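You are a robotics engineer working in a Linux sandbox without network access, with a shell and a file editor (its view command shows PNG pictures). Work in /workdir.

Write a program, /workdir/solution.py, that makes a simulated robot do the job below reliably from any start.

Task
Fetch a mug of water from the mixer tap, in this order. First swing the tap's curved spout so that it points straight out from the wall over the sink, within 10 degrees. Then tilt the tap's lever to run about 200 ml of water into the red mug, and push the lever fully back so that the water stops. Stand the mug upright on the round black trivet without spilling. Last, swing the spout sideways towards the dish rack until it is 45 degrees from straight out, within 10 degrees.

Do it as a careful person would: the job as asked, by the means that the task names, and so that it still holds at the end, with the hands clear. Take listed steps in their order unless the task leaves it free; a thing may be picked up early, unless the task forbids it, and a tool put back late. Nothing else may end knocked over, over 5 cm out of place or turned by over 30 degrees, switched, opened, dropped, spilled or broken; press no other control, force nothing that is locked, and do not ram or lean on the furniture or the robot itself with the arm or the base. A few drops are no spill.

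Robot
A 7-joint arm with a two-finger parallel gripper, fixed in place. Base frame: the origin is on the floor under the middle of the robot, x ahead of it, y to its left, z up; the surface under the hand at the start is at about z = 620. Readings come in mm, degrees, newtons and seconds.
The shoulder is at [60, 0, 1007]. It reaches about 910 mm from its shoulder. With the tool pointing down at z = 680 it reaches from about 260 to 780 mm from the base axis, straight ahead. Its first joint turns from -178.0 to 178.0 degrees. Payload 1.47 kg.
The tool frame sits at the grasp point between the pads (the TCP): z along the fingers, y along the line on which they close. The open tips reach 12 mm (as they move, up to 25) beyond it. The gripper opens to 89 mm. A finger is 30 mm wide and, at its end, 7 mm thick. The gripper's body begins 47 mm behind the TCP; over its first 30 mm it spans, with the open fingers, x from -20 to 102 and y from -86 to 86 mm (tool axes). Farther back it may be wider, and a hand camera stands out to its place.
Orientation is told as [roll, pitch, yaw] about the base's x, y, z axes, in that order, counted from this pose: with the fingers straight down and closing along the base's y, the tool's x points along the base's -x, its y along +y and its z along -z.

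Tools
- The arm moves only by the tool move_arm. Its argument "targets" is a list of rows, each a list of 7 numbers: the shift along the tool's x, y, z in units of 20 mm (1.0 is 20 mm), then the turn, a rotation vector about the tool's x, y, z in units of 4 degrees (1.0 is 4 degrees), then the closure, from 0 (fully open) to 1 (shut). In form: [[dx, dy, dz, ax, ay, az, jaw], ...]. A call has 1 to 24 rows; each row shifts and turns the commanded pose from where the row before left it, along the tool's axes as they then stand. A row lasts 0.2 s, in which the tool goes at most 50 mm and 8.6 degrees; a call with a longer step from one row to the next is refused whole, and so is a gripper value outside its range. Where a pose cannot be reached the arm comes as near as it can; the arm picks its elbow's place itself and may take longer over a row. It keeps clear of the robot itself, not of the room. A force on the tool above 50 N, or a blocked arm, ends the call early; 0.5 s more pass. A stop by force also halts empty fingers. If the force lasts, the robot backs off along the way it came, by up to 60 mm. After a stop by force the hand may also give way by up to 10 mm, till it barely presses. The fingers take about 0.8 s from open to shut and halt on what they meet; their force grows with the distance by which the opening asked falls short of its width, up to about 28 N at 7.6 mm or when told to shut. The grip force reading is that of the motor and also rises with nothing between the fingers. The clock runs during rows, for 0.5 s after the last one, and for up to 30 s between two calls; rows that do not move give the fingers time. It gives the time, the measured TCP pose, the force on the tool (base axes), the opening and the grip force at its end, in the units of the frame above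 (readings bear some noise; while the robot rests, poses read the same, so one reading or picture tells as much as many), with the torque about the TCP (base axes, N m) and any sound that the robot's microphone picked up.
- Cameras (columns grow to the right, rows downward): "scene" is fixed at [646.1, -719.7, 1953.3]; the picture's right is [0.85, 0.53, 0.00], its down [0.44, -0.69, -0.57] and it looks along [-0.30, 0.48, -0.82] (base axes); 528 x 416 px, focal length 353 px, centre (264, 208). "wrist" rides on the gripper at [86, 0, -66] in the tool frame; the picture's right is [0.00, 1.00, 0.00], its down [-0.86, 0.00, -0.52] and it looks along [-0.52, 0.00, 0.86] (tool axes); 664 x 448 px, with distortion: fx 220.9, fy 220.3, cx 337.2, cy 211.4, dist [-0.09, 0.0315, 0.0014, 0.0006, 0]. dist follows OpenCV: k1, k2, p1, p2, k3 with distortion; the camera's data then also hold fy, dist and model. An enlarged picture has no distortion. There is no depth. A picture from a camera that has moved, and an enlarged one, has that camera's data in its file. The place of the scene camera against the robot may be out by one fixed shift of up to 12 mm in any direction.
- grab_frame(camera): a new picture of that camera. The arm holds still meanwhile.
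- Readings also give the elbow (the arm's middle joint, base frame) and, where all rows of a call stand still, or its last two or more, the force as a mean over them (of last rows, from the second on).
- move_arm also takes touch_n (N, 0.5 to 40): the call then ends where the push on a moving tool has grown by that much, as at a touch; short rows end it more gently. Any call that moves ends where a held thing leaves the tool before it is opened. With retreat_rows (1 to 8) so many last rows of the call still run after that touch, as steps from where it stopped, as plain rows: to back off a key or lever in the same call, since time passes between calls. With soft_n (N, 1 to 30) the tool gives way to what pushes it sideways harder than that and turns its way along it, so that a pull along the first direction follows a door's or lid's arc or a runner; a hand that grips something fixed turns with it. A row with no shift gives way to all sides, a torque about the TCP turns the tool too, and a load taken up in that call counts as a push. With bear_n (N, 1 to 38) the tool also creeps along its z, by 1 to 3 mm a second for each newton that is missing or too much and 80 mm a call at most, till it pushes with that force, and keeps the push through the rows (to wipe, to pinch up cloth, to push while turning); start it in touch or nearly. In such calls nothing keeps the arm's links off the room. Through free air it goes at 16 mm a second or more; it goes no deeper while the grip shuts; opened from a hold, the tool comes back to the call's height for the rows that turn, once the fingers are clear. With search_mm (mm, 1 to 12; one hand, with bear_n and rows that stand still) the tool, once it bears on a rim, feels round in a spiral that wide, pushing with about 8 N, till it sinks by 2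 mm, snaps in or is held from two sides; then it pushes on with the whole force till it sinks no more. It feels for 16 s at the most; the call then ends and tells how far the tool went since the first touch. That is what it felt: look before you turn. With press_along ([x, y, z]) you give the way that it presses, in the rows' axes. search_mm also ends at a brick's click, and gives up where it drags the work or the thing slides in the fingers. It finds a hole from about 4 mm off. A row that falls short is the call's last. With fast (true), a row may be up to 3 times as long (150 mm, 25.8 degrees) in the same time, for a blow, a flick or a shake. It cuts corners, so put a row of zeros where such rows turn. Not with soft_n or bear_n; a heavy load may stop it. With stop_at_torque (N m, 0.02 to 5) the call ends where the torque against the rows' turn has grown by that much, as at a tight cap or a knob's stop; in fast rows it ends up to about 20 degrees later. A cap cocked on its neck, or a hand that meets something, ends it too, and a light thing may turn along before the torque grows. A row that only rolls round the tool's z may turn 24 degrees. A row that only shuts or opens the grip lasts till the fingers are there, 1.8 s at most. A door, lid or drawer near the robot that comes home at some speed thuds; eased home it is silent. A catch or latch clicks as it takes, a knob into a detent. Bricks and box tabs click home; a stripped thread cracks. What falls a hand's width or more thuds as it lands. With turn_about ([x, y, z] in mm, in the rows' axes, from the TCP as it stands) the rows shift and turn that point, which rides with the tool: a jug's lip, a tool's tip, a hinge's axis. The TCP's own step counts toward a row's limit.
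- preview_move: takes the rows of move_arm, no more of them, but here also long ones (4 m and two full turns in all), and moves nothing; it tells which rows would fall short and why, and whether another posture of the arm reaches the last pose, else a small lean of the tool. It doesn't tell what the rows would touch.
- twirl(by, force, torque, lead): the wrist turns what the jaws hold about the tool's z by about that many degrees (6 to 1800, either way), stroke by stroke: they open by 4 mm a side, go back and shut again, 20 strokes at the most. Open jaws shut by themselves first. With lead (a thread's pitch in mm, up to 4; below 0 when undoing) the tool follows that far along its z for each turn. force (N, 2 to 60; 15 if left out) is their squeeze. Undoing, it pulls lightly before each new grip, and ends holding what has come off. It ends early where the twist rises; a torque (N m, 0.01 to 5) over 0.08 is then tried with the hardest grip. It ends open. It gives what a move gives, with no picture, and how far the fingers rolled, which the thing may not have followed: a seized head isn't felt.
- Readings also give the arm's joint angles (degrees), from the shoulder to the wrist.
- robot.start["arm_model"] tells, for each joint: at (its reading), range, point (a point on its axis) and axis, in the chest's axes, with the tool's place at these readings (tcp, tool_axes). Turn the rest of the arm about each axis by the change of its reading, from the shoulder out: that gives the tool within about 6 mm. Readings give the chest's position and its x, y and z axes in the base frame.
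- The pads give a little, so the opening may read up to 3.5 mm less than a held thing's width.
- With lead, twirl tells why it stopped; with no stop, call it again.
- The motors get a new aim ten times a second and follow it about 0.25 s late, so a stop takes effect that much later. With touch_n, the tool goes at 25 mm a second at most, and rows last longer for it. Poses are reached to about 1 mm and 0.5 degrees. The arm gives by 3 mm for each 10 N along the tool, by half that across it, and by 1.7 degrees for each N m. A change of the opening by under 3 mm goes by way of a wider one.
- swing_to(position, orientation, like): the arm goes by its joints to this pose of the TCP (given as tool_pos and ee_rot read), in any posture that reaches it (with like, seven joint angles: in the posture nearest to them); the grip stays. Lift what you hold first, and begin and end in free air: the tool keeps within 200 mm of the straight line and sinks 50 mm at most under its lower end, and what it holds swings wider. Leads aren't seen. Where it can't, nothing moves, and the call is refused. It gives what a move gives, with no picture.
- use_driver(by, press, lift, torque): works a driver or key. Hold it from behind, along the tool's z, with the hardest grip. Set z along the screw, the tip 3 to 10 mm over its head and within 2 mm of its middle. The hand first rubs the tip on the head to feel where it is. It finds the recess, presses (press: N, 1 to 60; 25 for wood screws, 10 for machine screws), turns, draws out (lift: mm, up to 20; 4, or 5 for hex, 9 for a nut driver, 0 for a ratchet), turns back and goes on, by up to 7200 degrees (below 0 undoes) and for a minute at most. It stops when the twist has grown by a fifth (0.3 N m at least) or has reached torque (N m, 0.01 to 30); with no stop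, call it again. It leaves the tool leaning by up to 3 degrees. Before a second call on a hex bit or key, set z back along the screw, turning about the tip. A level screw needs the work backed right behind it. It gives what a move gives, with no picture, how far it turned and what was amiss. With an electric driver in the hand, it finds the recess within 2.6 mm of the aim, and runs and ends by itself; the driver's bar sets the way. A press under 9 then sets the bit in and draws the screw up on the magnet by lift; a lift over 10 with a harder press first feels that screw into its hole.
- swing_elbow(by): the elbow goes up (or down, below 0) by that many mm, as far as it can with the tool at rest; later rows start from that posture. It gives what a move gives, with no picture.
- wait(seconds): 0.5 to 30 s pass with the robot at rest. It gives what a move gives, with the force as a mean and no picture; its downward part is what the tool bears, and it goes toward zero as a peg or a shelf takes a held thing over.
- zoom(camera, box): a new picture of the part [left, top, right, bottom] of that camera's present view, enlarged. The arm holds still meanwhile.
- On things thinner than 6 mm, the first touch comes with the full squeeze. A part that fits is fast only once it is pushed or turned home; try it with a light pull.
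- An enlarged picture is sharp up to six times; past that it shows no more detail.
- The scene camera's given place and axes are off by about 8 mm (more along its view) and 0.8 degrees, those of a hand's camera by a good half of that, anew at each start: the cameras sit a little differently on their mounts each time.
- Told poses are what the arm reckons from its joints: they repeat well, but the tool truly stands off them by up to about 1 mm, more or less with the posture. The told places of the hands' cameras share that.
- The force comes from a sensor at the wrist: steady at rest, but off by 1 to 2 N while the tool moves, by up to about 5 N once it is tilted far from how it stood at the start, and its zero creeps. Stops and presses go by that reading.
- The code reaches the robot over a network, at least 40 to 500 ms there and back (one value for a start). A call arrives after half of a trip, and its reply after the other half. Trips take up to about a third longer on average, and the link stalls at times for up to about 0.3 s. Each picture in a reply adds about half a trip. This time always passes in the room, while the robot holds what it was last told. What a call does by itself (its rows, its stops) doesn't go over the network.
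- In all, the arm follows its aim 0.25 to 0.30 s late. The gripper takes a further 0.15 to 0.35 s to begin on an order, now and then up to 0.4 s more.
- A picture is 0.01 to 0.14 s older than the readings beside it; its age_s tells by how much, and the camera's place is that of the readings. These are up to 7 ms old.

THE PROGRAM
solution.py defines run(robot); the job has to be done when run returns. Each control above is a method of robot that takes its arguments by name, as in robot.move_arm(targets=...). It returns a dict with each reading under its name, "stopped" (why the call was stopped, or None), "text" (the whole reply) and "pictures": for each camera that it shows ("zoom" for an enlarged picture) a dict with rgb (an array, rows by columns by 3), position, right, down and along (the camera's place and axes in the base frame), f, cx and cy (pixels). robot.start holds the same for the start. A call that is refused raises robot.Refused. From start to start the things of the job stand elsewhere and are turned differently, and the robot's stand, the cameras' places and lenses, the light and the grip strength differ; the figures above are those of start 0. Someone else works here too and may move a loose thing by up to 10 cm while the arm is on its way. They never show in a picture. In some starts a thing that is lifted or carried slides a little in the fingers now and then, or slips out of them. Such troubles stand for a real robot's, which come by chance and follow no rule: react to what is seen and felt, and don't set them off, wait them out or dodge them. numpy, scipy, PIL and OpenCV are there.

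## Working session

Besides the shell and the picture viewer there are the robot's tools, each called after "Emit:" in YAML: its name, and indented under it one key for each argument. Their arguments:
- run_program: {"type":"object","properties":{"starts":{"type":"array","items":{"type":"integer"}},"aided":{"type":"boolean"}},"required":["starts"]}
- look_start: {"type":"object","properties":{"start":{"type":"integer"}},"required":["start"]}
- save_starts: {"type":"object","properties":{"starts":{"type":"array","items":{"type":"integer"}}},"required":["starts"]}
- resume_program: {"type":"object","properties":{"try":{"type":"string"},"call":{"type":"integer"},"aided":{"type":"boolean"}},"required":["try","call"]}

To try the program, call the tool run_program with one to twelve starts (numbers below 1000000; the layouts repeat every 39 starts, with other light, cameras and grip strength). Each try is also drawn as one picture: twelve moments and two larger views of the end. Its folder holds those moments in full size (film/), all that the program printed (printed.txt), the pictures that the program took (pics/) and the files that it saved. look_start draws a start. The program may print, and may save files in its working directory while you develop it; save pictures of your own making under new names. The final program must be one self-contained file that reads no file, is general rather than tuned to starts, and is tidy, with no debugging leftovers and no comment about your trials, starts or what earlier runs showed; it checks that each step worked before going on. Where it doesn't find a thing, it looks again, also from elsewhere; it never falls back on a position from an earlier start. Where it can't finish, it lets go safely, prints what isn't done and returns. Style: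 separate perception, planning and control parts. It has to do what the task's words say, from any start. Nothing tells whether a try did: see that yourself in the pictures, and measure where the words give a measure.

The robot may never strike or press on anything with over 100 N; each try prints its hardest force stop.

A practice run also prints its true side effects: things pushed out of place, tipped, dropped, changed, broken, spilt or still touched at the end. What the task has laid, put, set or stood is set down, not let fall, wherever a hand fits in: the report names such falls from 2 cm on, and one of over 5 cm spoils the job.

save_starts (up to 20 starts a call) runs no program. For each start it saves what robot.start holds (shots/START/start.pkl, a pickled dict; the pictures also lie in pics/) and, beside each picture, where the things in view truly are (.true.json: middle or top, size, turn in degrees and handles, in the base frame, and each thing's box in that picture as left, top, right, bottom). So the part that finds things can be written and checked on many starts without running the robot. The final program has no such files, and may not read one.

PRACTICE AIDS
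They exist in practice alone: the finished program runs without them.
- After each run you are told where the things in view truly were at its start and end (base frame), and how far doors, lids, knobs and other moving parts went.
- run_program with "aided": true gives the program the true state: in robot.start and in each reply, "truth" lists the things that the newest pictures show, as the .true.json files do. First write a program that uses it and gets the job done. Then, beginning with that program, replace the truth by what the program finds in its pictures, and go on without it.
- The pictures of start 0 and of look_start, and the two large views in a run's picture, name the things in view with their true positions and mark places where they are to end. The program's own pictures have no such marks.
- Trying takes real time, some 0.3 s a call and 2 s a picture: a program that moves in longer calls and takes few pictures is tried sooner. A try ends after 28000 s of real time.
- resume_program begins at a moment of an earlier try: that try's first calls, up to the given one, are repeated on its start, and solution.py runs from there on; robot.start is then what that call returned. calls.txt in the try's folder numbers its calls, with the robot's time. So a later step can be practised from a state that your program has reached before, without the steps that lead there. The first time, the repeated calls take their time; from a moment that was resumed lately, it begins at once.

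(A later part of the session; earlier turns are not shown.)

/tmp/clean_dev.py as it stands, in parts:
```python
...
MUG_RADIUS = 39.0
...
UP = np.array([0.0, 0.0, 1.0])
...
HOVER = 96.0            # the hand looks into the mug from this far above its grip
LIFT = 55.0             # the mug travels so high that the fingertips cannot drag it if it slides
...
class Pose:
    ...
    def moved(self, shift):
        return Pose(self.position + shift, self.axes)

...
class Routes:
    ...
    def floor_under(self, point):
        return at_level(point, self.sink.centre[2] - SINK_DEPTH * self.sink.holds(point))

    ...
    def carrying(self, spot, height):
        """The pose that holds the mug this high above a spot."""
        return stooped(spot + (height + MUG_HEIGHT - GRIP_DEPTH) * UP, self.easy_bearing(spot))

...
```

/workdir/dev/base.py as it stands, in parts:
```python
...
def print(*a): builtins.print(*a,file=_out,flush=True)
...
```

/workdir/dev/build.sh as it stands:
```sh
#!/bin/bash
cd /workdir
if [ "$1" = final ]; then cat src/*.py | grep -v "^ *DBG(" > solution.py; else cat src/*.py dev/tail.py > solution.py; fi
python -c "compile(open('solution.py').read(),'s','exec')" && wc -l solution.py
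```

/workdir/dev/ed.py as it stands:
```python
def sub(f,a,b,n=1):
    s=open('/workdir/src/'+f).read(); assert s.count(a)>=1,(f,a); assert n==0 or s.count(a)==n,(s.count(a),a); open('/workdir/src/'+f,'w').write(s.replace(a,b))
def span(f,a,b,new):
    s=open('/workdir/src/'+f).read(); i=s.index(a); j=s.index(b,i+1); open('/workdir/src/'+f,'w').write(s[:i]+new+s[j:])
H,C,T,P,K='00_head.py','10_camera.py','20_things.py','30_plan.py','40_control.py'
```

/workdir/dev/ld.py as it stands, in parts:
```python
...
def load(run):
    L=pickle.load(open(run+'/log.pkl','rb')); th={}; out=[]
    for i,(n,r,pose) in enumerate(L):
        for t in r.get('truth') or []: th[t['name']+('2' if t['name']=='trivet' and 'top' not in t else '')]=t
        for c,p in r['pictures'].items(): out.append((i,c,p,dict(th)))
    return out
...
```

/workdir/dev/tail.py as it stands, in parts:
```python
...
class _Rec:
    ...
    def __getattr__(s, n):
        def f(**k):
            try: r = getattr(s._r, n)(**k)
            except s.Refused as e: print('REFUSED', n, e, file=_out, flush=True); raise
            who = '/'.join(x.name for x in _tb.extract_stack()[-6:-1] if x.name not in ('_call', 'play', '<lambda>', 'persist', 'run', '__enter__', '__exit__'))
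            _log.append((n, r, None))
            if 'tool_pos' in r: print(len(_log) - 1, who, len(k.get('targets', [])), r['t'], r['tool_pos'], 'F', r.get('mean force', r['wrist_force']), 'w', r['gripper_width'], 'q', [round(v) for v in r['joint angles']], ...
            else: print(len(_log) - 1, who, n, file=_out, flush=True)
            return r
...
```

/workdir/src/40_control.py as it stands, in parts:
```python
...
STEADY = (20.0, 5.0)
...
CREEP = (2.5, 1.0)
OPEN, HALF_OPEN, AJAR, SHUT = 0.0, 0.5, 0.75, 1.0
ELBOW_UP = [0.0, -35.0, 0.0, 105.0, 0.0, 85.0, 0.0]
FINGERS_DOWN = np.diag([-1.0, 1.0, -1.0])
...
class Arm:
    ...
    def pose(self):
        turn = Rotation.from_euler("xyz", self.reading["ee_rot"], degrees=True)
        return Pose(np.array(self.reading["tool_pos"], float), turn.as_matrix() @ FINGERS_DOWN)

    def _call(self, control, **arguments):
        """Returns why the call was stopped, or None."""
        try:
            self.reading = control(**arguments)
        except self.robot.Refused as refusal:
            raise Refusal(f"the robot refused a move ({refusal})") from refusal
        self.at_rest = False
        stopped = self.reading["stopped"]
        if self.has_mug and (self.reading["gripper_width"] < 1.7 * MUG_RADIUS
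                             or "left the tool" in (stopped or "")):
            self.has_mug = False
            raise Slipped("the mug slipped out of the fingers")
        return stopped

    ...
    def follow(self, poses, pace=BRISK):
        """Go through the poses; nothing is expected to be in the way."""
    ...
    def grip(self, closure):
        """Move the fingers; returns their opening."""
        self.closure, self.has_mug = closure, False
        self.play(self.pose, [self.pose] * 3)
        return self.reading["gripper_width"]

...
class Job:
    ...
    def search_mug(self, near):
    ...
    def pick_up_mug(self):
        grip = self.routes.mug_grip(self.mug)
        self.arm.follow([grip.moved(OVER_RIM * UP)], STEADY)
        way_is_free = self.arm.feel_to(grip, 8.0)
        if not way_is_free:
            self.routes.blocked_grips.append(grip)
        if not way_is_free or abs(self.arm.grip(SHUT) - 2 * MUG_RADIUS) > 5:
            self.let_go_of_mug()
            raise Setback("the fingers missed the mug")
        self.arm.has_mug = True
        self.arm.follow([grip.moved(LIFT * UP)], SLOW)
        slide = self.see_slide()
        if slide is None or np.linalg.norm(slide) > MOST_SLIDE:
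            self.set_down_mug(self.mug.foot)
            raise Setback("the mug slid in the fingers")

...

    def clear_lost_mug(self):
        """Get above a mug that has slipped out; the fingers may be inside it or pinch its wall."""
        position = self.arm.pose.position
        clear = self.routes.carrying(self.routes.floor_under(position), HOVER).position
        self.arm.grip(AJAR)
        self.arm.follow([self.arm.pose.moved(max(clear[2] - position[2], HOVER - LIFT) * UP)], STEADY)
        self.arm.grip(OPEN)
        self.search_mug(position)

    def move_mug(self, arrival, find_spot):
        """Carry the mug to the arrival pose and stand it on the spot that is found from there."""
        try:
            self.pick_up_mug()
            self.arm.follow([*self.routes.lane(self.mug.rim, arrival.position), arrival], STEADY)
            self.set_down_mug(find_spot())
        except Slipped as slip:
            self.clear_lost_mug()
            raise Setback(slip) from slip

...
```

```bash
cd /workdir && for r in runs/0*; do [ -f $r/out.txt ] || continue; python3 - $r <<'E'
import sys,re
L=open(sys.argv[1]+'/out.txt').read().splitlines()
for i,l in enumerate(L):
    if 'pick_up_mug/follow' in l and i>0 and 'pick_up_mug/grip' in L[i-1]:
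        g=lambda s:([float(x) for x in re.search(r'F \[(.*?)\]',s).group(1).split(',')], float(re.search(r' w ([0-9.]+)',s).group(1)))
        F0,w0=g(L[i-1]);F1,w1=g(l)
        nxt=[x for x in L[i+1:i+3] if ' F [' in x]
        F2,w2=g(nxt[0]) if nxt else (None,None)
        sl=[x for x in L[i+1:i+7] if 'slid' in x]
        Fs=g(L[i-3])[0] if ' F [' in L[i-3] else None
        print(sys.argv[1][5:],l.split()[0],'free',Fs and Fs[2],'grip',F0[2],w0,'lift',F1[2],w1,'after',F2 and F2[2],w2,sl[0].split('slid')[1] if sl else '', 'STOP' if 'STOP' in l else '')
E
done
```

```text
008_start0 28 free -0.1 grip -0.06 77.5 lift -3.2 77.5 after -3.1 77.5  
008_start2 28 free 0.5 grip 2.03 77.1 lift -2.7 77.1 after -2.8 77.1  
008_start2 60 free 0.2 grip 0.25 77.1 lift -5.1 77.1 after -5.0 77.1  
008_start6 26 free 0.9 grip 0.92 77.7 lift -2.2 77.7 after -2.2 77.7  
008_start6 57 free -0.3 grip -0.13 77.3 lift -5.3 77.3 after -4.9 77.3  
008_start7 26 free 0.8 grip 0.58 77.1 lift -2.4 77.1 after -3.0 77.1  
008_start7 57 free -0.1 grip 0.02 77.1 lift -5.4 77.1 after -5.2 77.1  
009_start0 41 free -0.19 grip 0.02 77.1 lift -3.0 77.1 after -2.7 77.1  
009_start0 83 free -0.09 grip 0.3 77.1 lift -4.7 77.1 after -4.8 77.1  
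009_start10 38 free 0.02 grip 0.06 77.2 lift -3.1 77.2 after -2.9 77.2  
009_start10 80 free -0.01 grip -0.08 77.2 lift -4.9 77.2 after -4.7 77.2  
009_start11 38 free -0.45 grip -0.33 77.2 lift -3.5 77.2 after -3.0 77.2  
009_start11 81 free -0.05 grip 0.2 77.2 lift -4.7 77.2 after -4.8 77.2  
009_start2 41 free 0.49 grip 0.64 77.6 lift -2.7 77.6 after -3.0 77.6  
009_start2 83 free 0.09 grip 0.32 77.1 lift -4.7 77.1 after -4.9 77.1  
009_start8 38 free 0.74 grip 0.79 78.5 lift -2.6 78.5 after -3.2 78.5  
009_start8 79 free -0.33 grip -0.32 78.0 lift -5.1 78.0 after -5.3 78.0  
009_start9 38 free 0.15 grip 0.08 78.0 lift -2.7 78.0 after -3.1 78.0  
009_start9 80 free 0.31 grip 0.36 78.0 lift -4.6 78.0 after -4.4 78.0  
010_start1 40 free 0.1 grip 0.35 77.3 lift -2.7 77.3 after -2.3 77.3  
010_start1 82 free 0.47 grip 0.72 77.3 lift -4.3 77.3 after -4.6 77.3  
010_start12 37 free 0.79 grip 1.21 77.2 lift -1.8 77.2 after -2.9 77.2  
010_start12 79 free -0.28 grip 1.07 77.2 lift -5.5 77.2 after -5.5 77.2  
010_start13 37 free 0.24 grip 1.34 78.0 lift -2.9 78.0 after -2.8 77.2  
010_start13 79 free 0.01 grip 1.38 77.2 lift -5.0 77.2 after -4.9 77.2  
010_start14 37 free -1.45 grip -1.41 78.0 lift -0.2 78.0 after 7.7 78.0  
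010_start15 37 free -0.37 grip -0.18 77.2 lift -3.7 77.2 after -3.0 77.2  
010_start15 78 free 0.4 grip 0.48 77.2 lift -4.4 77.2 after -4.4 77.2  
010_start16 39 free 0.19 grip 1.63 77.1 lift -2.7 77.1 after -3.1 77.1  
010_start16 79 free -0.18 grip 0.26 77.1 lift -5.1 77.1 after -5.4 77.1  
010_start17 37 free 0.27 grip 0.29 77.2 lift -3.0 77.7 after -3.0 77.7  
010_start17 78 free 0.13 grip 0.18 77.2 lift -5.0 77.2 after -5.1 77.2  
010_start18 37 free 0.03 grip 0.24 78.5 lift -3.1 78.5 after -2.8 78.5  
010_start18 78 free 0.21 grip 0.3 78.0 lift -4.9 78.0 after -4.5 78.0  
010_start19 37 free -0.38 grip -0.39 78.0 lift 0.2 78.0 after 5.5 78.0  
010_start19 71 free 0.1 grip 0.29 78.8 lift -2.6 78.8 after -2.9 78.8  [ 0.   0.1 -0.4] 
010_start19 112 free -0.08 grip 1.75 78.8 lift -5.2 78.8 after -5.1 78.8  
010_start20 37 free -0.08 grip 0.99 77.2 lift -3.1 77.2 after -3.5 77.2  
010_start20 77 free -0.42 grip -0.33 77.2 lift -5.4 77.2 after -5.3 77.2  
010_start21 39 free -1.49 grip -1.31 77.2 lift -4.3 77.2 after -2.7 77.2  
010_start21 79 free 0.38 grip 0.73 77.2 lift -4.6 77.2 after -4.6 77.2  
010_start3 40 free 0.32 grip 0.62 77.3 lift -2.6 77.3 after -3.3 77.3  
010_start3 81 free -0.4 grip -0.13 77.3 lift -5.9 77.3 after -5.9 77.3  
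011_start14 37 free -1.58 grip -0.33 77.7 lift -4.5 77.7 after -4.55 77.7 e/wide/settle 0 68.1 [278.3, -539.7, 970.9] F [0.66, 1.25, -4.55] w 77.7 q [-30, 6, -38, 123, 8, 22, -6] None {} 
011_start14 80 free 0.16 grip 0.32 77.1 lift 0.3 0.0 after 0.1 0.0  STOP
011_start14 90 free 0.24 grip 0.12 79.2 lift -4.8 79.2 after -4.7 79.2 e/wide/settle 0 169.2 [505.2, 124.3, 746.5] F [-0.82, -0.38, -4.7] w 79.2 q [13, 21, -3, 135, 75, 28, -128] None {} 
011_start17 37 free 0.19 grip 0.47 77.7 lift -2.7 77.7 after -2.95 77.7 e/wide/settle 0 67.6 [279.4, -489.6, 971.1] F [0.15, -0.15, -2.95] w 77.7 q [-30, -5, -36, 133, -6, 21, 4] None {} 
011_start17 54 free 0.06 grip 0.27 77.2 lift -2.8 77.2 after -2.87 77.2 e/wide/settle 0 95.4 [279.4, -488.9, 971.6] F [0.06, -0.1, -2.87] w 77.2 q [-30, -5, -36, 133, -7, 21, 5] None {} 
011_start17 98 free 0.06 grip 0.32 77.2 lift -4.9 77.2 after -4.92 77.2 e/wide/settle 0 181.7 [506.8, 176.7, 745.2] F [0.37, 0.21, -4.92] w 77.2 q [53, 28, -37, 132, 87, 38, -127] None {} 
011_start19 37 free -0.4 grip -0.45 78.0 lift -3.2 78.0 after -3.43 78.0 e/wide/settle 0 61.3 [279.9, -539.0, 970.9] F [-0.23, -0.3, -3.43] w 78.0 q [-31, 6, -37, 123, 8, 23, -6] None {} 
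011_start19 80 free -0.01 grip 0.11 77.2 lift -5.0 77.2 after -5.1 77.2 e/wide/settle 0 137.8 [504.7, 124.3, 746.1] F [0.34, -0.01, -5.1] w 77.2 q [14, 21, -3, 135, 75, 28, -128] None {} 
012_start23 37 free 0.16 grip 0.37 78.5 lift -2.7 78.5 after -2.85 78.5 e/wide/settle 0 59.4 [281.5, -591.6, 970.8] F [0.8, 0.35, -2.85] w 78.5 q [-35, 16, -36, 111, 20, 26, -14] None {} 
012_start24 37 free -0.04 grip 0.03 77.7 lift -3.2 77.7 after -3.14 77.7 e/wide/settle 0 65.5 [279.9, -539.2, 968.6] F [-0.01, -0.05, -3.14] w 77.7 q [-32, 6, -36, 123, 8, 22, -6] None {} 
012_start24 54 free -0.09 grip -0.02 77.1 lift -3.0 77.1 after -3.02 77.1 e/wide/settle 0 94.1 [305.0, -332.7, 971.8] F [0.2, 0.0, -3.02] w 77.1 q [-27, -19, -37, 138, 22, 53, -89] None {} 
012_start24 98 free 0.11 grip 2.57 77.1 lift -4.8 77.1 after -4.89 77.1 e/wide/settle 0 173.9 [506.6, 125.1, 742.5] F [-0.07, 0.04, -4.89] w 77.1 q [12, 22, -1, 134, 74, 27, -128] None {} 
012_start35 37 free 0.47 grip 0.77 78.0 lift -2.4 78.0 after -2.62 78.0 e/wide/settle 0 54.5 [278.7, -538.7, 971.0] F [0.51, -0.18, -2.62] w 78.0 q [-29, 6, -39, 123, 8, 23, -6] None {} 
012_start4 39 free 0.08 grip 1.65 77.2 lift -2.9 77.2 after -2.81 77.2 e/wide/settle 0 70.3 [329.3, -489.4, 969.1] F [0.12, 0.1, -2.81] w 77.2 q [-49, 0, -12, 129, -2, 21, 4] None {} 
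012_start4 82 free 0.36 grip 0.31 77.2 lift -4.7 77.2 after -4.66 77.2 e/wide/settle 0 156.8 [556.7, 173.2, 743.7] F [0.41, 0.2, -4.66] w 77.2 q [-1, 29, 17, 124, 60, 20, -113] None {} 
013_start17 37 free 0.27 grip 0.29 77.2 lift -2.6 77.2 after -2.72 77.2 e/wide/settle 0 69.4 [280.5, -490.9, 972.0] F [0.11, 0.12, -2.72] w 77.2 q [-34, -4, -32, 133, -7, 21, 6] None {} 
013_start17 81 free 0.04 grip 0.52 77.2 lift -5.0 77.2 after -4.86 77.2 e/wide/settle 0 157.3 [505.5, 177.6, 744.8] F [0.2, 0.04, -4.86] w 77.2 q [44, 25, -27, 132, 85, 33, -126] None {} 
013_start23 37 free 0.19 grip 0.12 78.5 lift -2.9 78.5 after -2.92 78.5 e/wide/settle 0 57.5 [281.7, -591.3, 971.3] F [0.48, 0.46, -2.92] w 78.5 q [-35, 16, -36, 111, 20, 27, -14] None {} 
013_start23 77 free -0.76 grip -0.53 77.5 lift -4.4 77.5 after -4.01 77.5 e/wide/settle 0 110.8 [331.3, -369.3, 974.3] F [0.64, 0.21, -4.01] w 77.5 q [-33, -3, -33, 123, 32, 64, -106] None {} 
013_start23 120 free -0.62 grip 0.02 77.5 lift -5.7 77.5 after -5.64 77.5 e/wide/settle 0 182.3 [507.9, 76.4, 745.3] F [0.33, -0.24, -5.64] w 77.5 q [-5, 21, 8, 135, 66, 27, -128] None {} 
013_start35 37 free 0.26 grip 0.81 78.0 lift -2.7 78.0 after -2.79 78.0 e/wide/settle 0 57.7 [278.4, -539.0, 971.0] F [0.44, -0.25, -2.79] w 78.0 q [-30, 6, -38, 123, 7, 23, -5] None {} 
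013_start35 77 free 0.22 grip 0.46 77.5 lift -2.3 77.5 after -2.39 77.5 e/wide/settle 0 109.6 [288.2, -253.2, 974.7] F [0.28, 0.1, -2.39] w 77.5 q [-23, -28, -39, 141, 14, 66, -101] None {} 
013_start35 120 free 0.14 grip 0.49 77.5 lift -4.5 77.5 after -4.5 77.5 e/wide/settle 0 179.8 [504.3, 126.3, 745.0] F [-0.17, 0.33, -4.5] w 77.5 q [15, 21, -4, 135, 76, 28, -128] None {} 
013_start4 39 free 0.42 grip 0.3 77.2 lift -2.8 77.2 after -2.75 77.2 e/wide/settle 0 72.0 [329.7, -489.0, 971.5] F [0.1, 0.07, -2.75] w 77.2 q [-48, 0, -13, 129, -2, 21, 4] None {} 
013_start4 79 free 0.25 grip 0.33 77.2 lift -2.9 77.2 after -2.78 77.2 e/wide/settle 0 139.3 [340.1, -206.9, 974.2] F [0.3, 0.26, -2.78] w 77.2 q [-36, -26, -16, 144, 26, 62, -100] None {} 
013_start4 121 free 0.02 grip 0.05 77.2 lift -4.7 77.2 after -4.67 77.2 e/wide/settle 0 222.5 [554.6, 173.6, 745.5] F [0.59, 0.37, -4.67] w 77.2 q [-1, 29, 17, 125, 59, 20, -112] None {} 
014_start17 35 free 0.29 grip 0.35 77.2 lift -2.9 77.2 after -2.95 77.2 e/wide/settle 0 66.9 [279.2, -488.8, 971.0] F [0.19, -0.15, -2.95] w 77.2 q [-32, -5, -33, 133, -6, 21, 5] None {} 
014_start17 61 free 0.29 grip 0.5 78.1 lift -2.8 78.1 after -2.85 78.1 e/wide/settle 0 107.2 [278.9, -387.5, 973.5] F [0.19, 0.05, -2.85] w 78.1 q [-39, -24, -23, 149, -22, 24, 18] None {} 
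014_start17 84 free 0.12 grip 0.33 77.2 lift 0.1 74.4 after 0.23 0.0 e/wide/settle 0 152.3 [505.6, 171.8, 745.4] F [0.39, 0.07, 0.23] w 0.0 q [144, -34, -130, 140, 22, 3, -86] None {} 
014_start23 35 free 0.28 grip 0.24 78.5 lift -3.0 78.5 after -2.9 78.5 e/wide/settle 0 57.4 [282.3, -591.5, 971.7] F [0.53, 0.47, -2.9] w 78.5 q [-34, 16, -37, 111, 20, 27, -14] None {} 
014_start23 93 free -0.48 grip -0.39 78.9 lift -3.2 78.9 after -3.33 78.9 e/wide/settle 0 132.4 [359.4, -589.1, 971.5] F [0.68, 0.15, -3.33] w 78.9 q [-41, 21, -26, 102, 32, 34, -40] None {} 
014_start23 118 free -0.7 grip -1.02 77.2 lift -4.0 77.2 after -4.09 77.2 e/wide/settle 0 173.1 [509.4, 75.3, 745.6] F [0.5, 0.05, -4.09] w 77.2 q [-11, 20, 19, 138, 84, 15, -127] None {} 
014_start23 149 free -1.24 grip -0.19 77.2 lift -5.6 77.2 after -5.66 77.2 e/wide/settle 0 217.2 [603.1, 74.2, 744.5] F [0.71, 0.2, -5.66] w 77.2 q [-8, 36, 29, 125, 67, -21, -66] None {} 
014_start23 172 free -0.53 grip 0.94 78.5 lift -6.9 78.5 after -7.18 78.5 e/wide/settle 0 248.5 [497.4, 52.9, 745.6] F [0.52, -0.51, -7.18] w 78.5 q [-59, 33, 54, 142, 15, 12, -95] None {} 
014_start23 191 free -0.5 grip 1.05 77.2 lift -7.3 77.2 after -7.18 77.2 e/wide/settle 0 275.7 [506.0, 61.3, 745.4] F [0.47, -0.34, -7.18] w 77.2 q [-57, 34, 54, 141, 12, 12, -92] None {} 
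014_start23 213 free -0.66 grip 1.21 77.2 lift -7.1 77.2 after -7.04 77.2 e/wide/settle 0 302.9 [507.2, 46.3, 745.7] F [0.47, -0.49, -7.04] w 77.2 q [-60, 35, 54, 140, 8, 14, -91] None {} 
014_start23 235 free -0.52 grip 1.59 78.5 lift -7.0 78.5 after -6.98 78.5 e/wide/settle 0 331.5 [494.4, 42.2, 745.0] F [0.01, -0.59, -6.98] w 78.5 q [-64, 35, 56, 143, 6, 12, -89] None {} 
014_start23 252 free -0.66 grip 1.85 78.9 lift -6.9 78.9 after -6.84 78.9 e/wide/settle 0 354.3 [501.2, 54.8, 744.8] F [0.46, -0.75, -6.84] w 78.9 q [-61, 36, 56, 142, 3, 12, -86] None {} 
014_start23 274 free -0.29 grip 2.34 77.2 lift -6.9 77.2 after -7.03 77.2 e/wide/settle 0 384.2 [492.1, 50.0, 745.6] F [0.28, -0.35, -7.03] w 77.2 q [-65, 36, 57, 144, 1, 11, -85] None {} 
014_start35 35 free 0.44 grip 0.68 78.0 lift -2.5 78.0 after -2.75 78.0 e/wide/settle 0 56.0 [278.3, -539.0, 972.7] F [0.36, 0.0, -2.75] w 78.0 q [-30, 5, -38, 123, 8, 23, -5] None {} 
014_start35 58 free 0.65 grip 1.52 78.8 lift -2.7 78.8 after -2.5 78.8 e/wide/settle 0 86.7 [234.2, -540.2, 972.8] F [0.22, -0.34, -2.5] w 78.8 q [-34, 2, -38, 126, 3, 22, -3] None {} 
014_start35 80 free 0.29 grip 0.39 78.8 lift -3.1 78.8 after -2.81 78.8 e/wide/settle 0 125.1 [505.0, 125.6, 747.2] F [0.29, 0.33, -2.81] w 78.8 q [17, 21, -7, 135, 75, 29, -128] None {} 
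014_start35 111 free 0.22 grip 0.81 78.8 lift -2.1 78.8 after -2.44 78.8 e/wide/settle 0 166.7 [405.3, 124.9, 746.6] F [-0.08, 0.31, -2.44] w 78.8 q [17, 9, -2, 152, 89, 24, -140] None {} 
014_start35 153 free 0.25 grip 0.4 78.8 lift -4.7 78.8 after -4.72 78.8 e/wide/settle 0 228.1 [505.0, 126.9, 746.8] F [-0.06, 0.24, -4.72] w 78.8 q [15, 21, -4, 135, 75, 28, -127] None {} 
014_start35 174 free 0.13 grip 0.18 78.3 lift -4.6 78.3 after -4.55 78.3 e/wide/settle 0 255.5 [572.9, 55.6, 746.7] F [0.12, 0.56, -4.55] w 78.3 q [15, 26, -6, 127, 98, 12, -114] None {} 
014_start4 35 free 0.18 grip 0.33 77.2 lift -2.6 77.2 after -2.89 77.2 e/wide/settle 0 68.7 [329.3, -490.1, 971.1] F [0.04, -0.04, -2.89] w 77.2 q [-49, 0, -12, 128, -3, 22, 4] None {} 
014_start4 60 free 0.26 grip 0.35 77.2 lift -2.7 77.2 after -2.73 77.2 e/wide/settle 0 109.0 [399.9, -424.2, 973.2] F [0.03, 0.17, -2.73] w 77.2 q [-36, -2, -14, 130, -17, 24, 27] None {} 
014_start4 84 free 0.34 grip 0.33 77.2 lift -3.0 77.2 after -2.68 77.2 e/wide/settle 0 156.4 [551.7, 167.3, 745.1] F [0.36, 0.19, -2.68] w 77.2 q [19, 28, -4, 124, 71, 27, -119] None {} 
014_start4 114 free 0.17 grip 0.42 77.2 lift -3.1 77.2 after -2.95 77.2 e/wide/settle 0 206.2 [526.6, 192.2, 744.4] F [0.52, 0.28, -2.95] w 77.2 q [19, 26, 0, 128, 74, 24, -120] None {} 
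014_start4 155 free -0.09 grip 0.46 77.2 lift -5.1 77.2 after -4.95 77.2 e/wide/settle 0 279.3 [555.6, 173.2, 745.1] F [0.75, 0.19, -4.95] w 77.2 q [17, 28, -2, 124, 70, 27, -119] None {} 
014_start4 178 free 0.13 grip 1.77 79.3 lift -4.8 79.3 after -4.69 79.3 e/wide/settle 0 318.1 [624.6, 242.0, 744.8] F [0.78, 0.22, -4.69] w 79.3 q [34, 39, -4, 110, 72, 3, -71] None {} 
015_start17 35 free 0.25 grip 0.41 77.2 lift -3.0 77.2 after -2.98 77.2 e/wide/settle 0 67.2 [280.2, -490.3, 970.5] F [0.23, -0.17, -2.98] w 77.2 q [-33, -4, -33, 133, -6, 21, 4] None {} 
015_start17 59 free 0.33 grip 0.46 77.7 lift -3.0 77.7 after -3.08 77.7 e/wide/settle 0 105.4 [280.0, -391.7, 973.2] F [0.12, -0.1, -3.08] w 77.7 q [-38, -23, -24, 148, -22, 24, 18] None {} 
015_start17 81 free 0.22 grip 0.32 77.7 lift 0.1 0.0 after 0.1 22.0  STOP
015_start17 92 free -0.01 grip 2.08 78.3 lift -3.2 78.1 after -3.15 78.1 e/wide/settle 0 169.5 [505.6, 176.6, 744.4] F [0.36, 0.16, -3.15] w 78.1 q [144, -35, -130, 140, 19, 3, -83] None {} 
015_start17 120 free 0.13 grip 1.46 77.7 lift -3.2 77.7 after -3.19 77.7 e/wide/settle 0 212.4 [558.0, 98.8, 743.4] F [0.43, 0.14, -3.19] w 77.7 q [138, -38, -135, 130, 13, 14, -88] None {} 
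015_start23 35 free 0.04 grip 0.47 78.5 lift -2.8 78.5 after -2.81 78.5 e/wide/settle 0 58.1 [281.4, -590.7, 970.7] F [0.53, 0.26, -2.81] w 78.5 q [-34, 16, -37, 112, 20, 27, -14] None {} 
015_start23 69 free -0.05 grip 0.08 78.5 lift -3.3 78.5 after -3.29 78.5 e/wide/settle 0 102.7 [358.4, -586.8, 971.5] F [0.53, 0.54, -3.29] w 78.5 q [-34, 22, -34, 103, 32, 32, -33] None {} 
015_start23 93 free -0.74 grip -0.56 78.9 lift -3.8 78.9 after -3.83 78.9 e/wide/settle 0 143.9 [508.5, 75.7, 745.6] F [0.39, -0.4, -3.83] w 78.9 q [-6, 21, 10, 136, 66, 26, -127] None {} 
015_start23 123 free -0.68 grip -0.51 79.2 lift -4.1 79.2 after -4.06 79.2 e/wide/settle 0 186.8 [602.8, 75.7, 745.4] F [0.47, -0.3, -4.06] w 79.2 q [-3, 31, 6, 119, 59, 26, -112] None {} 
015_start23 165 free -0.39 grip -0.04 79.2 lift -6.0 79.2 after -5.79 79.2 e/wide/settle 0 250.4 [508.5, 74.8, 744.2] F [0.26, -0.53, -5.79] w 79.2 q [-6, 21, 9, 135, 65, 27, -128] None {} 
015_start23 186 free -0.42 grip -0.31 79.2 lift -5.6 79.2 after -5.62 79.2 e/wide/settle 0 278.6 [510.4, 173.4, 744.4] F [0.24, -0.5, -5.62] w 79.2 q [1, 24, 17, 132, 70, 19, -120] None {} 
015_start4 35 free 0.18 grip 1.47 77.2 lift -2.9 77.2 after -2.83 77.2 e/wide/settle 0 67.4 [329.2, -489.4, 969.0] F [-0.06, 0.14, -2.83] w 77.2 q [-49, 0, -12, 129, -3, 21, 5] None {} 
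015_start4 61 free 0.28 grip 0.65 77.2 lift -2.7 77.2 after -2.8 77.2 e/wide/settle 0 109.0 [299.7, -396.4, 972.0] F [0.02, 0.12, -2.8] w 77.2 q [-53, -18, -6, 147, -10, 22, 12] None {} 
015_start4 82 free 0.39 grip 0.43 77.2 lift -2.7 77.2 after -2.76 77.2 e/wide/settle 0 152.8 [555.7, 174.7, 743.5] F [0.36, 0.18, -2.76] w 77.2 q [25, 29, -10, 123, 73, 30, -119] None {} 
015_start4 137 free 0.17 grip 0.22 77.5 lift -2.9 77.5 after -2.87 77.5 e/wide/settle 0 251.5 [634.9, 314.2, 743.7] F [0.59, 0.24, -2.87] w 77.5 q [36, 44, -8, 100, 67, 19, -86] None {} 
015_start4 178 free 0.39 grip 0.44 77.5 lift -5.0 77.5 after -4.73 77.5 e/wide/settle 0 326.8 [554.0, 174.1, 743.2] F [0.77, 0.31, -4.73] w 77.5 q [22, 28, -6, 124, 72, 28, -119] None {} 
015_start4 198 free 0.21 grip 0.48 77.5 lift -4.7 77.5 after -4.73 77.5 e/wide/settle 0 360.6 [628.4, 146.2, 744.1] F [0.47, 0.13, -4.73] w 77.5 q [19, 37, -12, 108, 64, 37, -113] None {} 
016_start12 35 free 0.78 grip 0.79 77.2 lift -2.2 77.2 after -2.2 77.2 e/wide/settle 0 70.7 [280.2, -488.9, 970.3] F [-0.5, -0.44, -2.2] w 77.2 q [-29, -5, -37, 133, -8, 21, 6] None {} 
016_start12 61 free 0.66 grip 0.87 77.2 lift -2.2 77.2 after -2.26 77.2 e/wide/settle 0 113.9 [248.9, -394.8, 973.1] F [-0.55, -0.67, -2.26] w 77.2 q [-41, -26, -25, 151, -22, 24, 14] None {} 
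016_start12 105 free -0.37 grip -0.19 77.2 lift -5.6 77.2 after -5.5 77.2 e/wide/settle 0 206.0 [504.4, 179.4, 744.6] F [-0.1, 0.06, -5.5] w 77.2 q [146, -34, -130, 140, 25, 2, -87] None {} 
016_start17 38 free 0.15 grip 0.17 77.2 lift -2.7 77.2 after -2.84 77.2 e/wide/settle 0 69.8 [279.4, -488.7, 970.5] F [0.07, 0.1, -2.84] w 77.2 q [-28, -5, -38, 133, -7, 21, 5] None {} 
016_start17 84 free 0.26 grip 0.29 77.2 lift 0.1 78.1 after 0.5 5.3 e/wide/settle 0 158.8 [504.9, 174.6, 742.8] F [0.33, 0.45, 0.5] w 5.3 q [60, 31, -45, 132, 91, 43, -128] None {} 
016_start23 38 free 0.16 grip 1.23 78.5 lift -2.6 78.5 after -2.78 78.5 e/wide/settle 0 59.1 [281.3, -590.7, 971.7] F [0.77, 0.32, -2.78] w 78.5 q [-36, 16, -35, 112, 18, 26, -12] None {} 
016_start23 83 free -0.58 grip -0.58 77.9 lift -5.5 77.9 after -5.58 77.9 e/wide/settle 0 136.7 [508.1, 77.1, 745.8] F [0.32, -0.13, -5.58] w 77.9 q [-9, 21, 13, 135, 64, 26, -127] None {} 
016_start23 104 free -0.44 grip -0.28 77.9 lift -5.7 77.9 after -5.71 77.9 e/wide/settle 0 165.6 [437.3, 6.9, 746.1] F [0.22, -0.3, -5.71] w 77.9 q [-18, 13, 9, 147, 65, 31, -139] None {} 
```

```bash
cd /workdir && ls runs/016_start17 runs/016_start17/film; python - <<'E'
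import pickle
L=pickle.load(open('runs/016_start17/log.pkl','rb'))
for i in (83,84,85,86,87,88): print(i,L[i][1]['text'],'\n')
E
```

```text
runs/016_start17:
calls.txt
film
film.png
log.pkl
out.txt
pics
printed.txt
solution.py

runs/016_start17/film:
00_0s.png
01_11s.png
02_30s.png
03_42s.png
04_58s.png
05_70s.png
06_88s.png
07_100s.png
08_119s.png
09_136s.png
10_161s.png
11_176s.png
83 t: 155.3
tool_pos: [505.2, 173.7, 689.4]
ee_rot: [-0.1, 29.9, -110.0]
wrist_force: [0.2, 0.0, 0.2]
mean force: [0.14, 0.06, 0.29]
wrist_torque: [0.01, 0.06, -0.01]
gripper_width: 77.2
finger_force: 28.0
joint angles: [57.0, 41.2, -41.2, 128.5, 100.6, 45.6, -134.4]
elbow: [210.2, 167.9, 1202.1]
joints allow a turn about the tool's z of: [310.0, -40.0]
chest position: [-0.0, -0.0, 1007.1]
chest axes: [[1.0, 0.0, 0.0], [0.0, 1.0, 0.0], [0.0, 0.0, 1.0]] 

84 t: 157.4
tool_pos: [505.4, 174.6, 745.7]
ee_rot: [0.1, 30.0, -110.0]
wrist_force: [0.1, 0.0, 0.1]
wrist_torque: [0.0, 0.03, -0.01]
gripper_width: 78.1
finger_force: 1.5
joint angles: [60.8, 30.9, -45.7, 132.1, 90.5, 42.6, -127.1]
elbow: [182.0, 141.0, 1239.0]
joints allow a turn about the tool's z of: [300.0, -50.0]
chest position: [-0.0, -0.0, 1007.1]
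chest axes: [[1.0, 0.0, 0.0], [0.0, 1.0, 0.0], [0.0, 0.0, 1.0]] 

85 t: 158.8
tool_pos: [504.9, 174.6, 742.8]
ee_rot: [0.1, 30.0, -109.8]
wrist_force: [0.5, 0.4, 0.2]
mean force: [0.33, 0.45, 0.5]
wrist_torque: [-0.02, 0.1, 0.02]
gripper_width: 5.3
finger_force: 27.2
joint angles: [60.5, 31.4, -45.3, 131.9, 91.0, 42.8, -127.7]
elbow: [183.0, 141.9, 1238.0]
chest position: [-0.0, -0.0, 1007.1]
chest axes: [[1.0, 0.0, -0.0001], [0.0, 1.0, 0.0], [0.0001, 0.0, 1.0]] 

86 t: 160.9
tool_pos: [504.7, 174.4, 743.8]
ee_rot: [0.0, 30.1, -109.9]
wrist_force: [0.3, 0.1, 0.3]
mean force: [0.44, 0.13, -0.49]
wrist_torque: [0.01, 0.04, 0.0]
gripper_width: 22.0
finger_force: 0.0
joint angles: [60.5, 31.2, -45.5, 132.0, 90.8, 42.7, -127.5]
elbow: [183.0, 141.1, 1239.2]
joints allow a turn about the tool's z of: [300.0, -50.0]
chest position: [-0.0, -0.0, 1007.1]
chest axes: [[1.0, 0.0, 0.0], [0.0, 1.0, 0.0], [0.0, 0.0, 1.0]] 

87 t: 162.3
tool_pos: [503.9, 174.8, 785.1]
ee_rot: [0.0, 30.0, -109.9]
wrist_force: [0.2, 0.3, -0.3]
wrist_torque: [0.01, 0.04, 0.0]
gripper_width: 22.0
finger_force: 0.0
joint angles: [65.4, 23.7, -50.7, 134.1, 81.9, 40.9, -120.5]
elbow: [159.1, 118.0, 1261.9]
joints allow a turn about the tool's z of: [290.0, -50.0]
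chest position: [-0.0, -0.0, 1007.1]
chest axes: [[1.0, 0.0, 0.0], [0.0, 1.0, 0.0], [0.0, 0.0, 1.0]] 

88 t: 165.0
tool_pos: [504.3, 174.8, 785.1]
ee_rot: [0.0, 30.1, -109.9]
wrist_force: [0.2, 0.3, -0.1]
mean force: [0.24, 0.18, -0.23]
wrist_torque: [-0.01, 0.05, -0.01]
gripper_width: 88.9
finger_force: 0.0
joint angles: [65.3, 23.8, -50.7, 134.0, 81.9, 41.0, -120.5]
elbow: [159.1, 118.0, 1261.9]
joints allow a turn about the tool's z of: [290.0, -50.0]
chest position: [-0.0, -0.0, 1007.1]
chest axes: [[1.0, 0.0, 0.0], [0.0, 1.0, 0.0], [0.0, 0.0, 1.0]] 
```

```bash
cd /workdir && for r in 011_start14 014_start17 015_start17 016_start17 013_start17 013_start23; do echo "== $r"; cat runs/$r/printed.txt | cut -c1-400; done; python - <<'E'
import pickle,glob
for r in sorted(glob.glob('runs/01[01]_*')):
    L=pickle.load(open(r+'/log.pkl','rb'))
    f=[(x[1]['finger_force']) for x in L if 'finger_force' in x[1] and 74<x[1]['gripper_width']<81]
    print(r,min(f),max(f))
E
```

```text
== 011_start14
Done: about 190 ml in the mug, spout 45 degrees towards the rack.
== 014_start17
SHOVES 783 [(0, 100), (0, -100), (-70, 70), (100, 0)]
Stopped because the mug slipped out of the fingers. Not done: run about 200 ml into the mug and shut the tap; stand the mug on the trivet; swing the spout towards the dish rack.
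== 015_start17
SHOVES 783 [(0, 100), (0, -100), (-70, 70), (0, 50)]
Stopped because nothing bears the mug where it should stand. Not done: run about 200 ml into the mug and shut the tap; stand the mug on the trivet; swing the spout towards the dish rack.
The mug could not be set down: nothing bears the mug where it should stand.
== 016_start17
SHOVES 783 [None, None, (0, -100), (0, 60)]
Stopped because the mug and its handle cannot be made out. Not done: stand the mug on the trivet; swing the spout towards the dish rack.
== 013_start17
FAULT 783 {'carry': 'stand_mug_on_trivet', 'past': 40}
Stopped because the hand has no room to grip the mug. Not done: stand the mug on the trivet; swing the spout towards the dish rack.
== 013_start23
FAULT 659 {'carry': 'stand_mug_under_outlet', 'past': 110}
Done: about 210 ml in the mug, spout 45 degrees towards the rack.
runs/010_start1 27.2 28.4
runs/010_start12 27.1 28.2
runs/010_start13 25.2 28.9
runs/010_start14 27.5 28.2
runs/010_start15 26.4 27.4
runs/010_start16 21.0 22.1
runs/010_start17 27.1 28.5
runs/010_start18 27.2 28.2
runs/010_start19 17.3 28.5
runs/010_start20 27.3 28.9
runs/010_start21 27.0 28.3
runs/010_start3 27.1 28.2
runs/011_start14 25.9 27.9
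runs/011_start17 26.9 28.5
runs/011_start19 25.7 28.5
```

```bash
cd /workdir && python - <<'E'
exec(open('dev/ed.py').read())
sub(K,'''OPEN, HALF_OPEN, AJAR, SHUT = 0.0, 0.5, 0.75, 1.0
''','''OPEN, HALF_OPEN, SHUT = 0.0, 0.5, 1.0
ON_MUG = 0.25           # full force on the mug, yet the fingers cannot snap shut on its wall
''')
sub(K,'''self.reading["gripper_width"] < 1.7 * MUG_RADIUS''','''self.reading["gripper_width"] < 2 * MUG_RADIUS - 7''')
sub(K,'''abs(self.arm.grip(SHUT) - 2 * MUG_RADIUS) > 5''','''abs(self.arm.grip(ON_MUG) - 2 * MUG_RADIUS) > 5''')
span(K,'    def clear_lost_mug(self):','    def move_mug(','''    def clear_lost_mug(self):
        """Get above a mug that has slipped out, and find it again."""
        position = self.arm.pose.position
        clear = self.routes.carrying(self.routes.floor_under(position), HOVER).position
        self.arm.grip(OPEN)
        self.arm.follow([self.arm.pose.moved(max(clear[2] - position[2], HOVER - LIFT) * UP)], STEADY)
        self.search_mug(position)

''')
E
sed -i "s/'w', r\['gripper_width'\],/'w', r['gripper_width'], 'ff', r['finger_force'],/" dev/tail.py; dev/build.sh
```

```text
1323 solution.py
```

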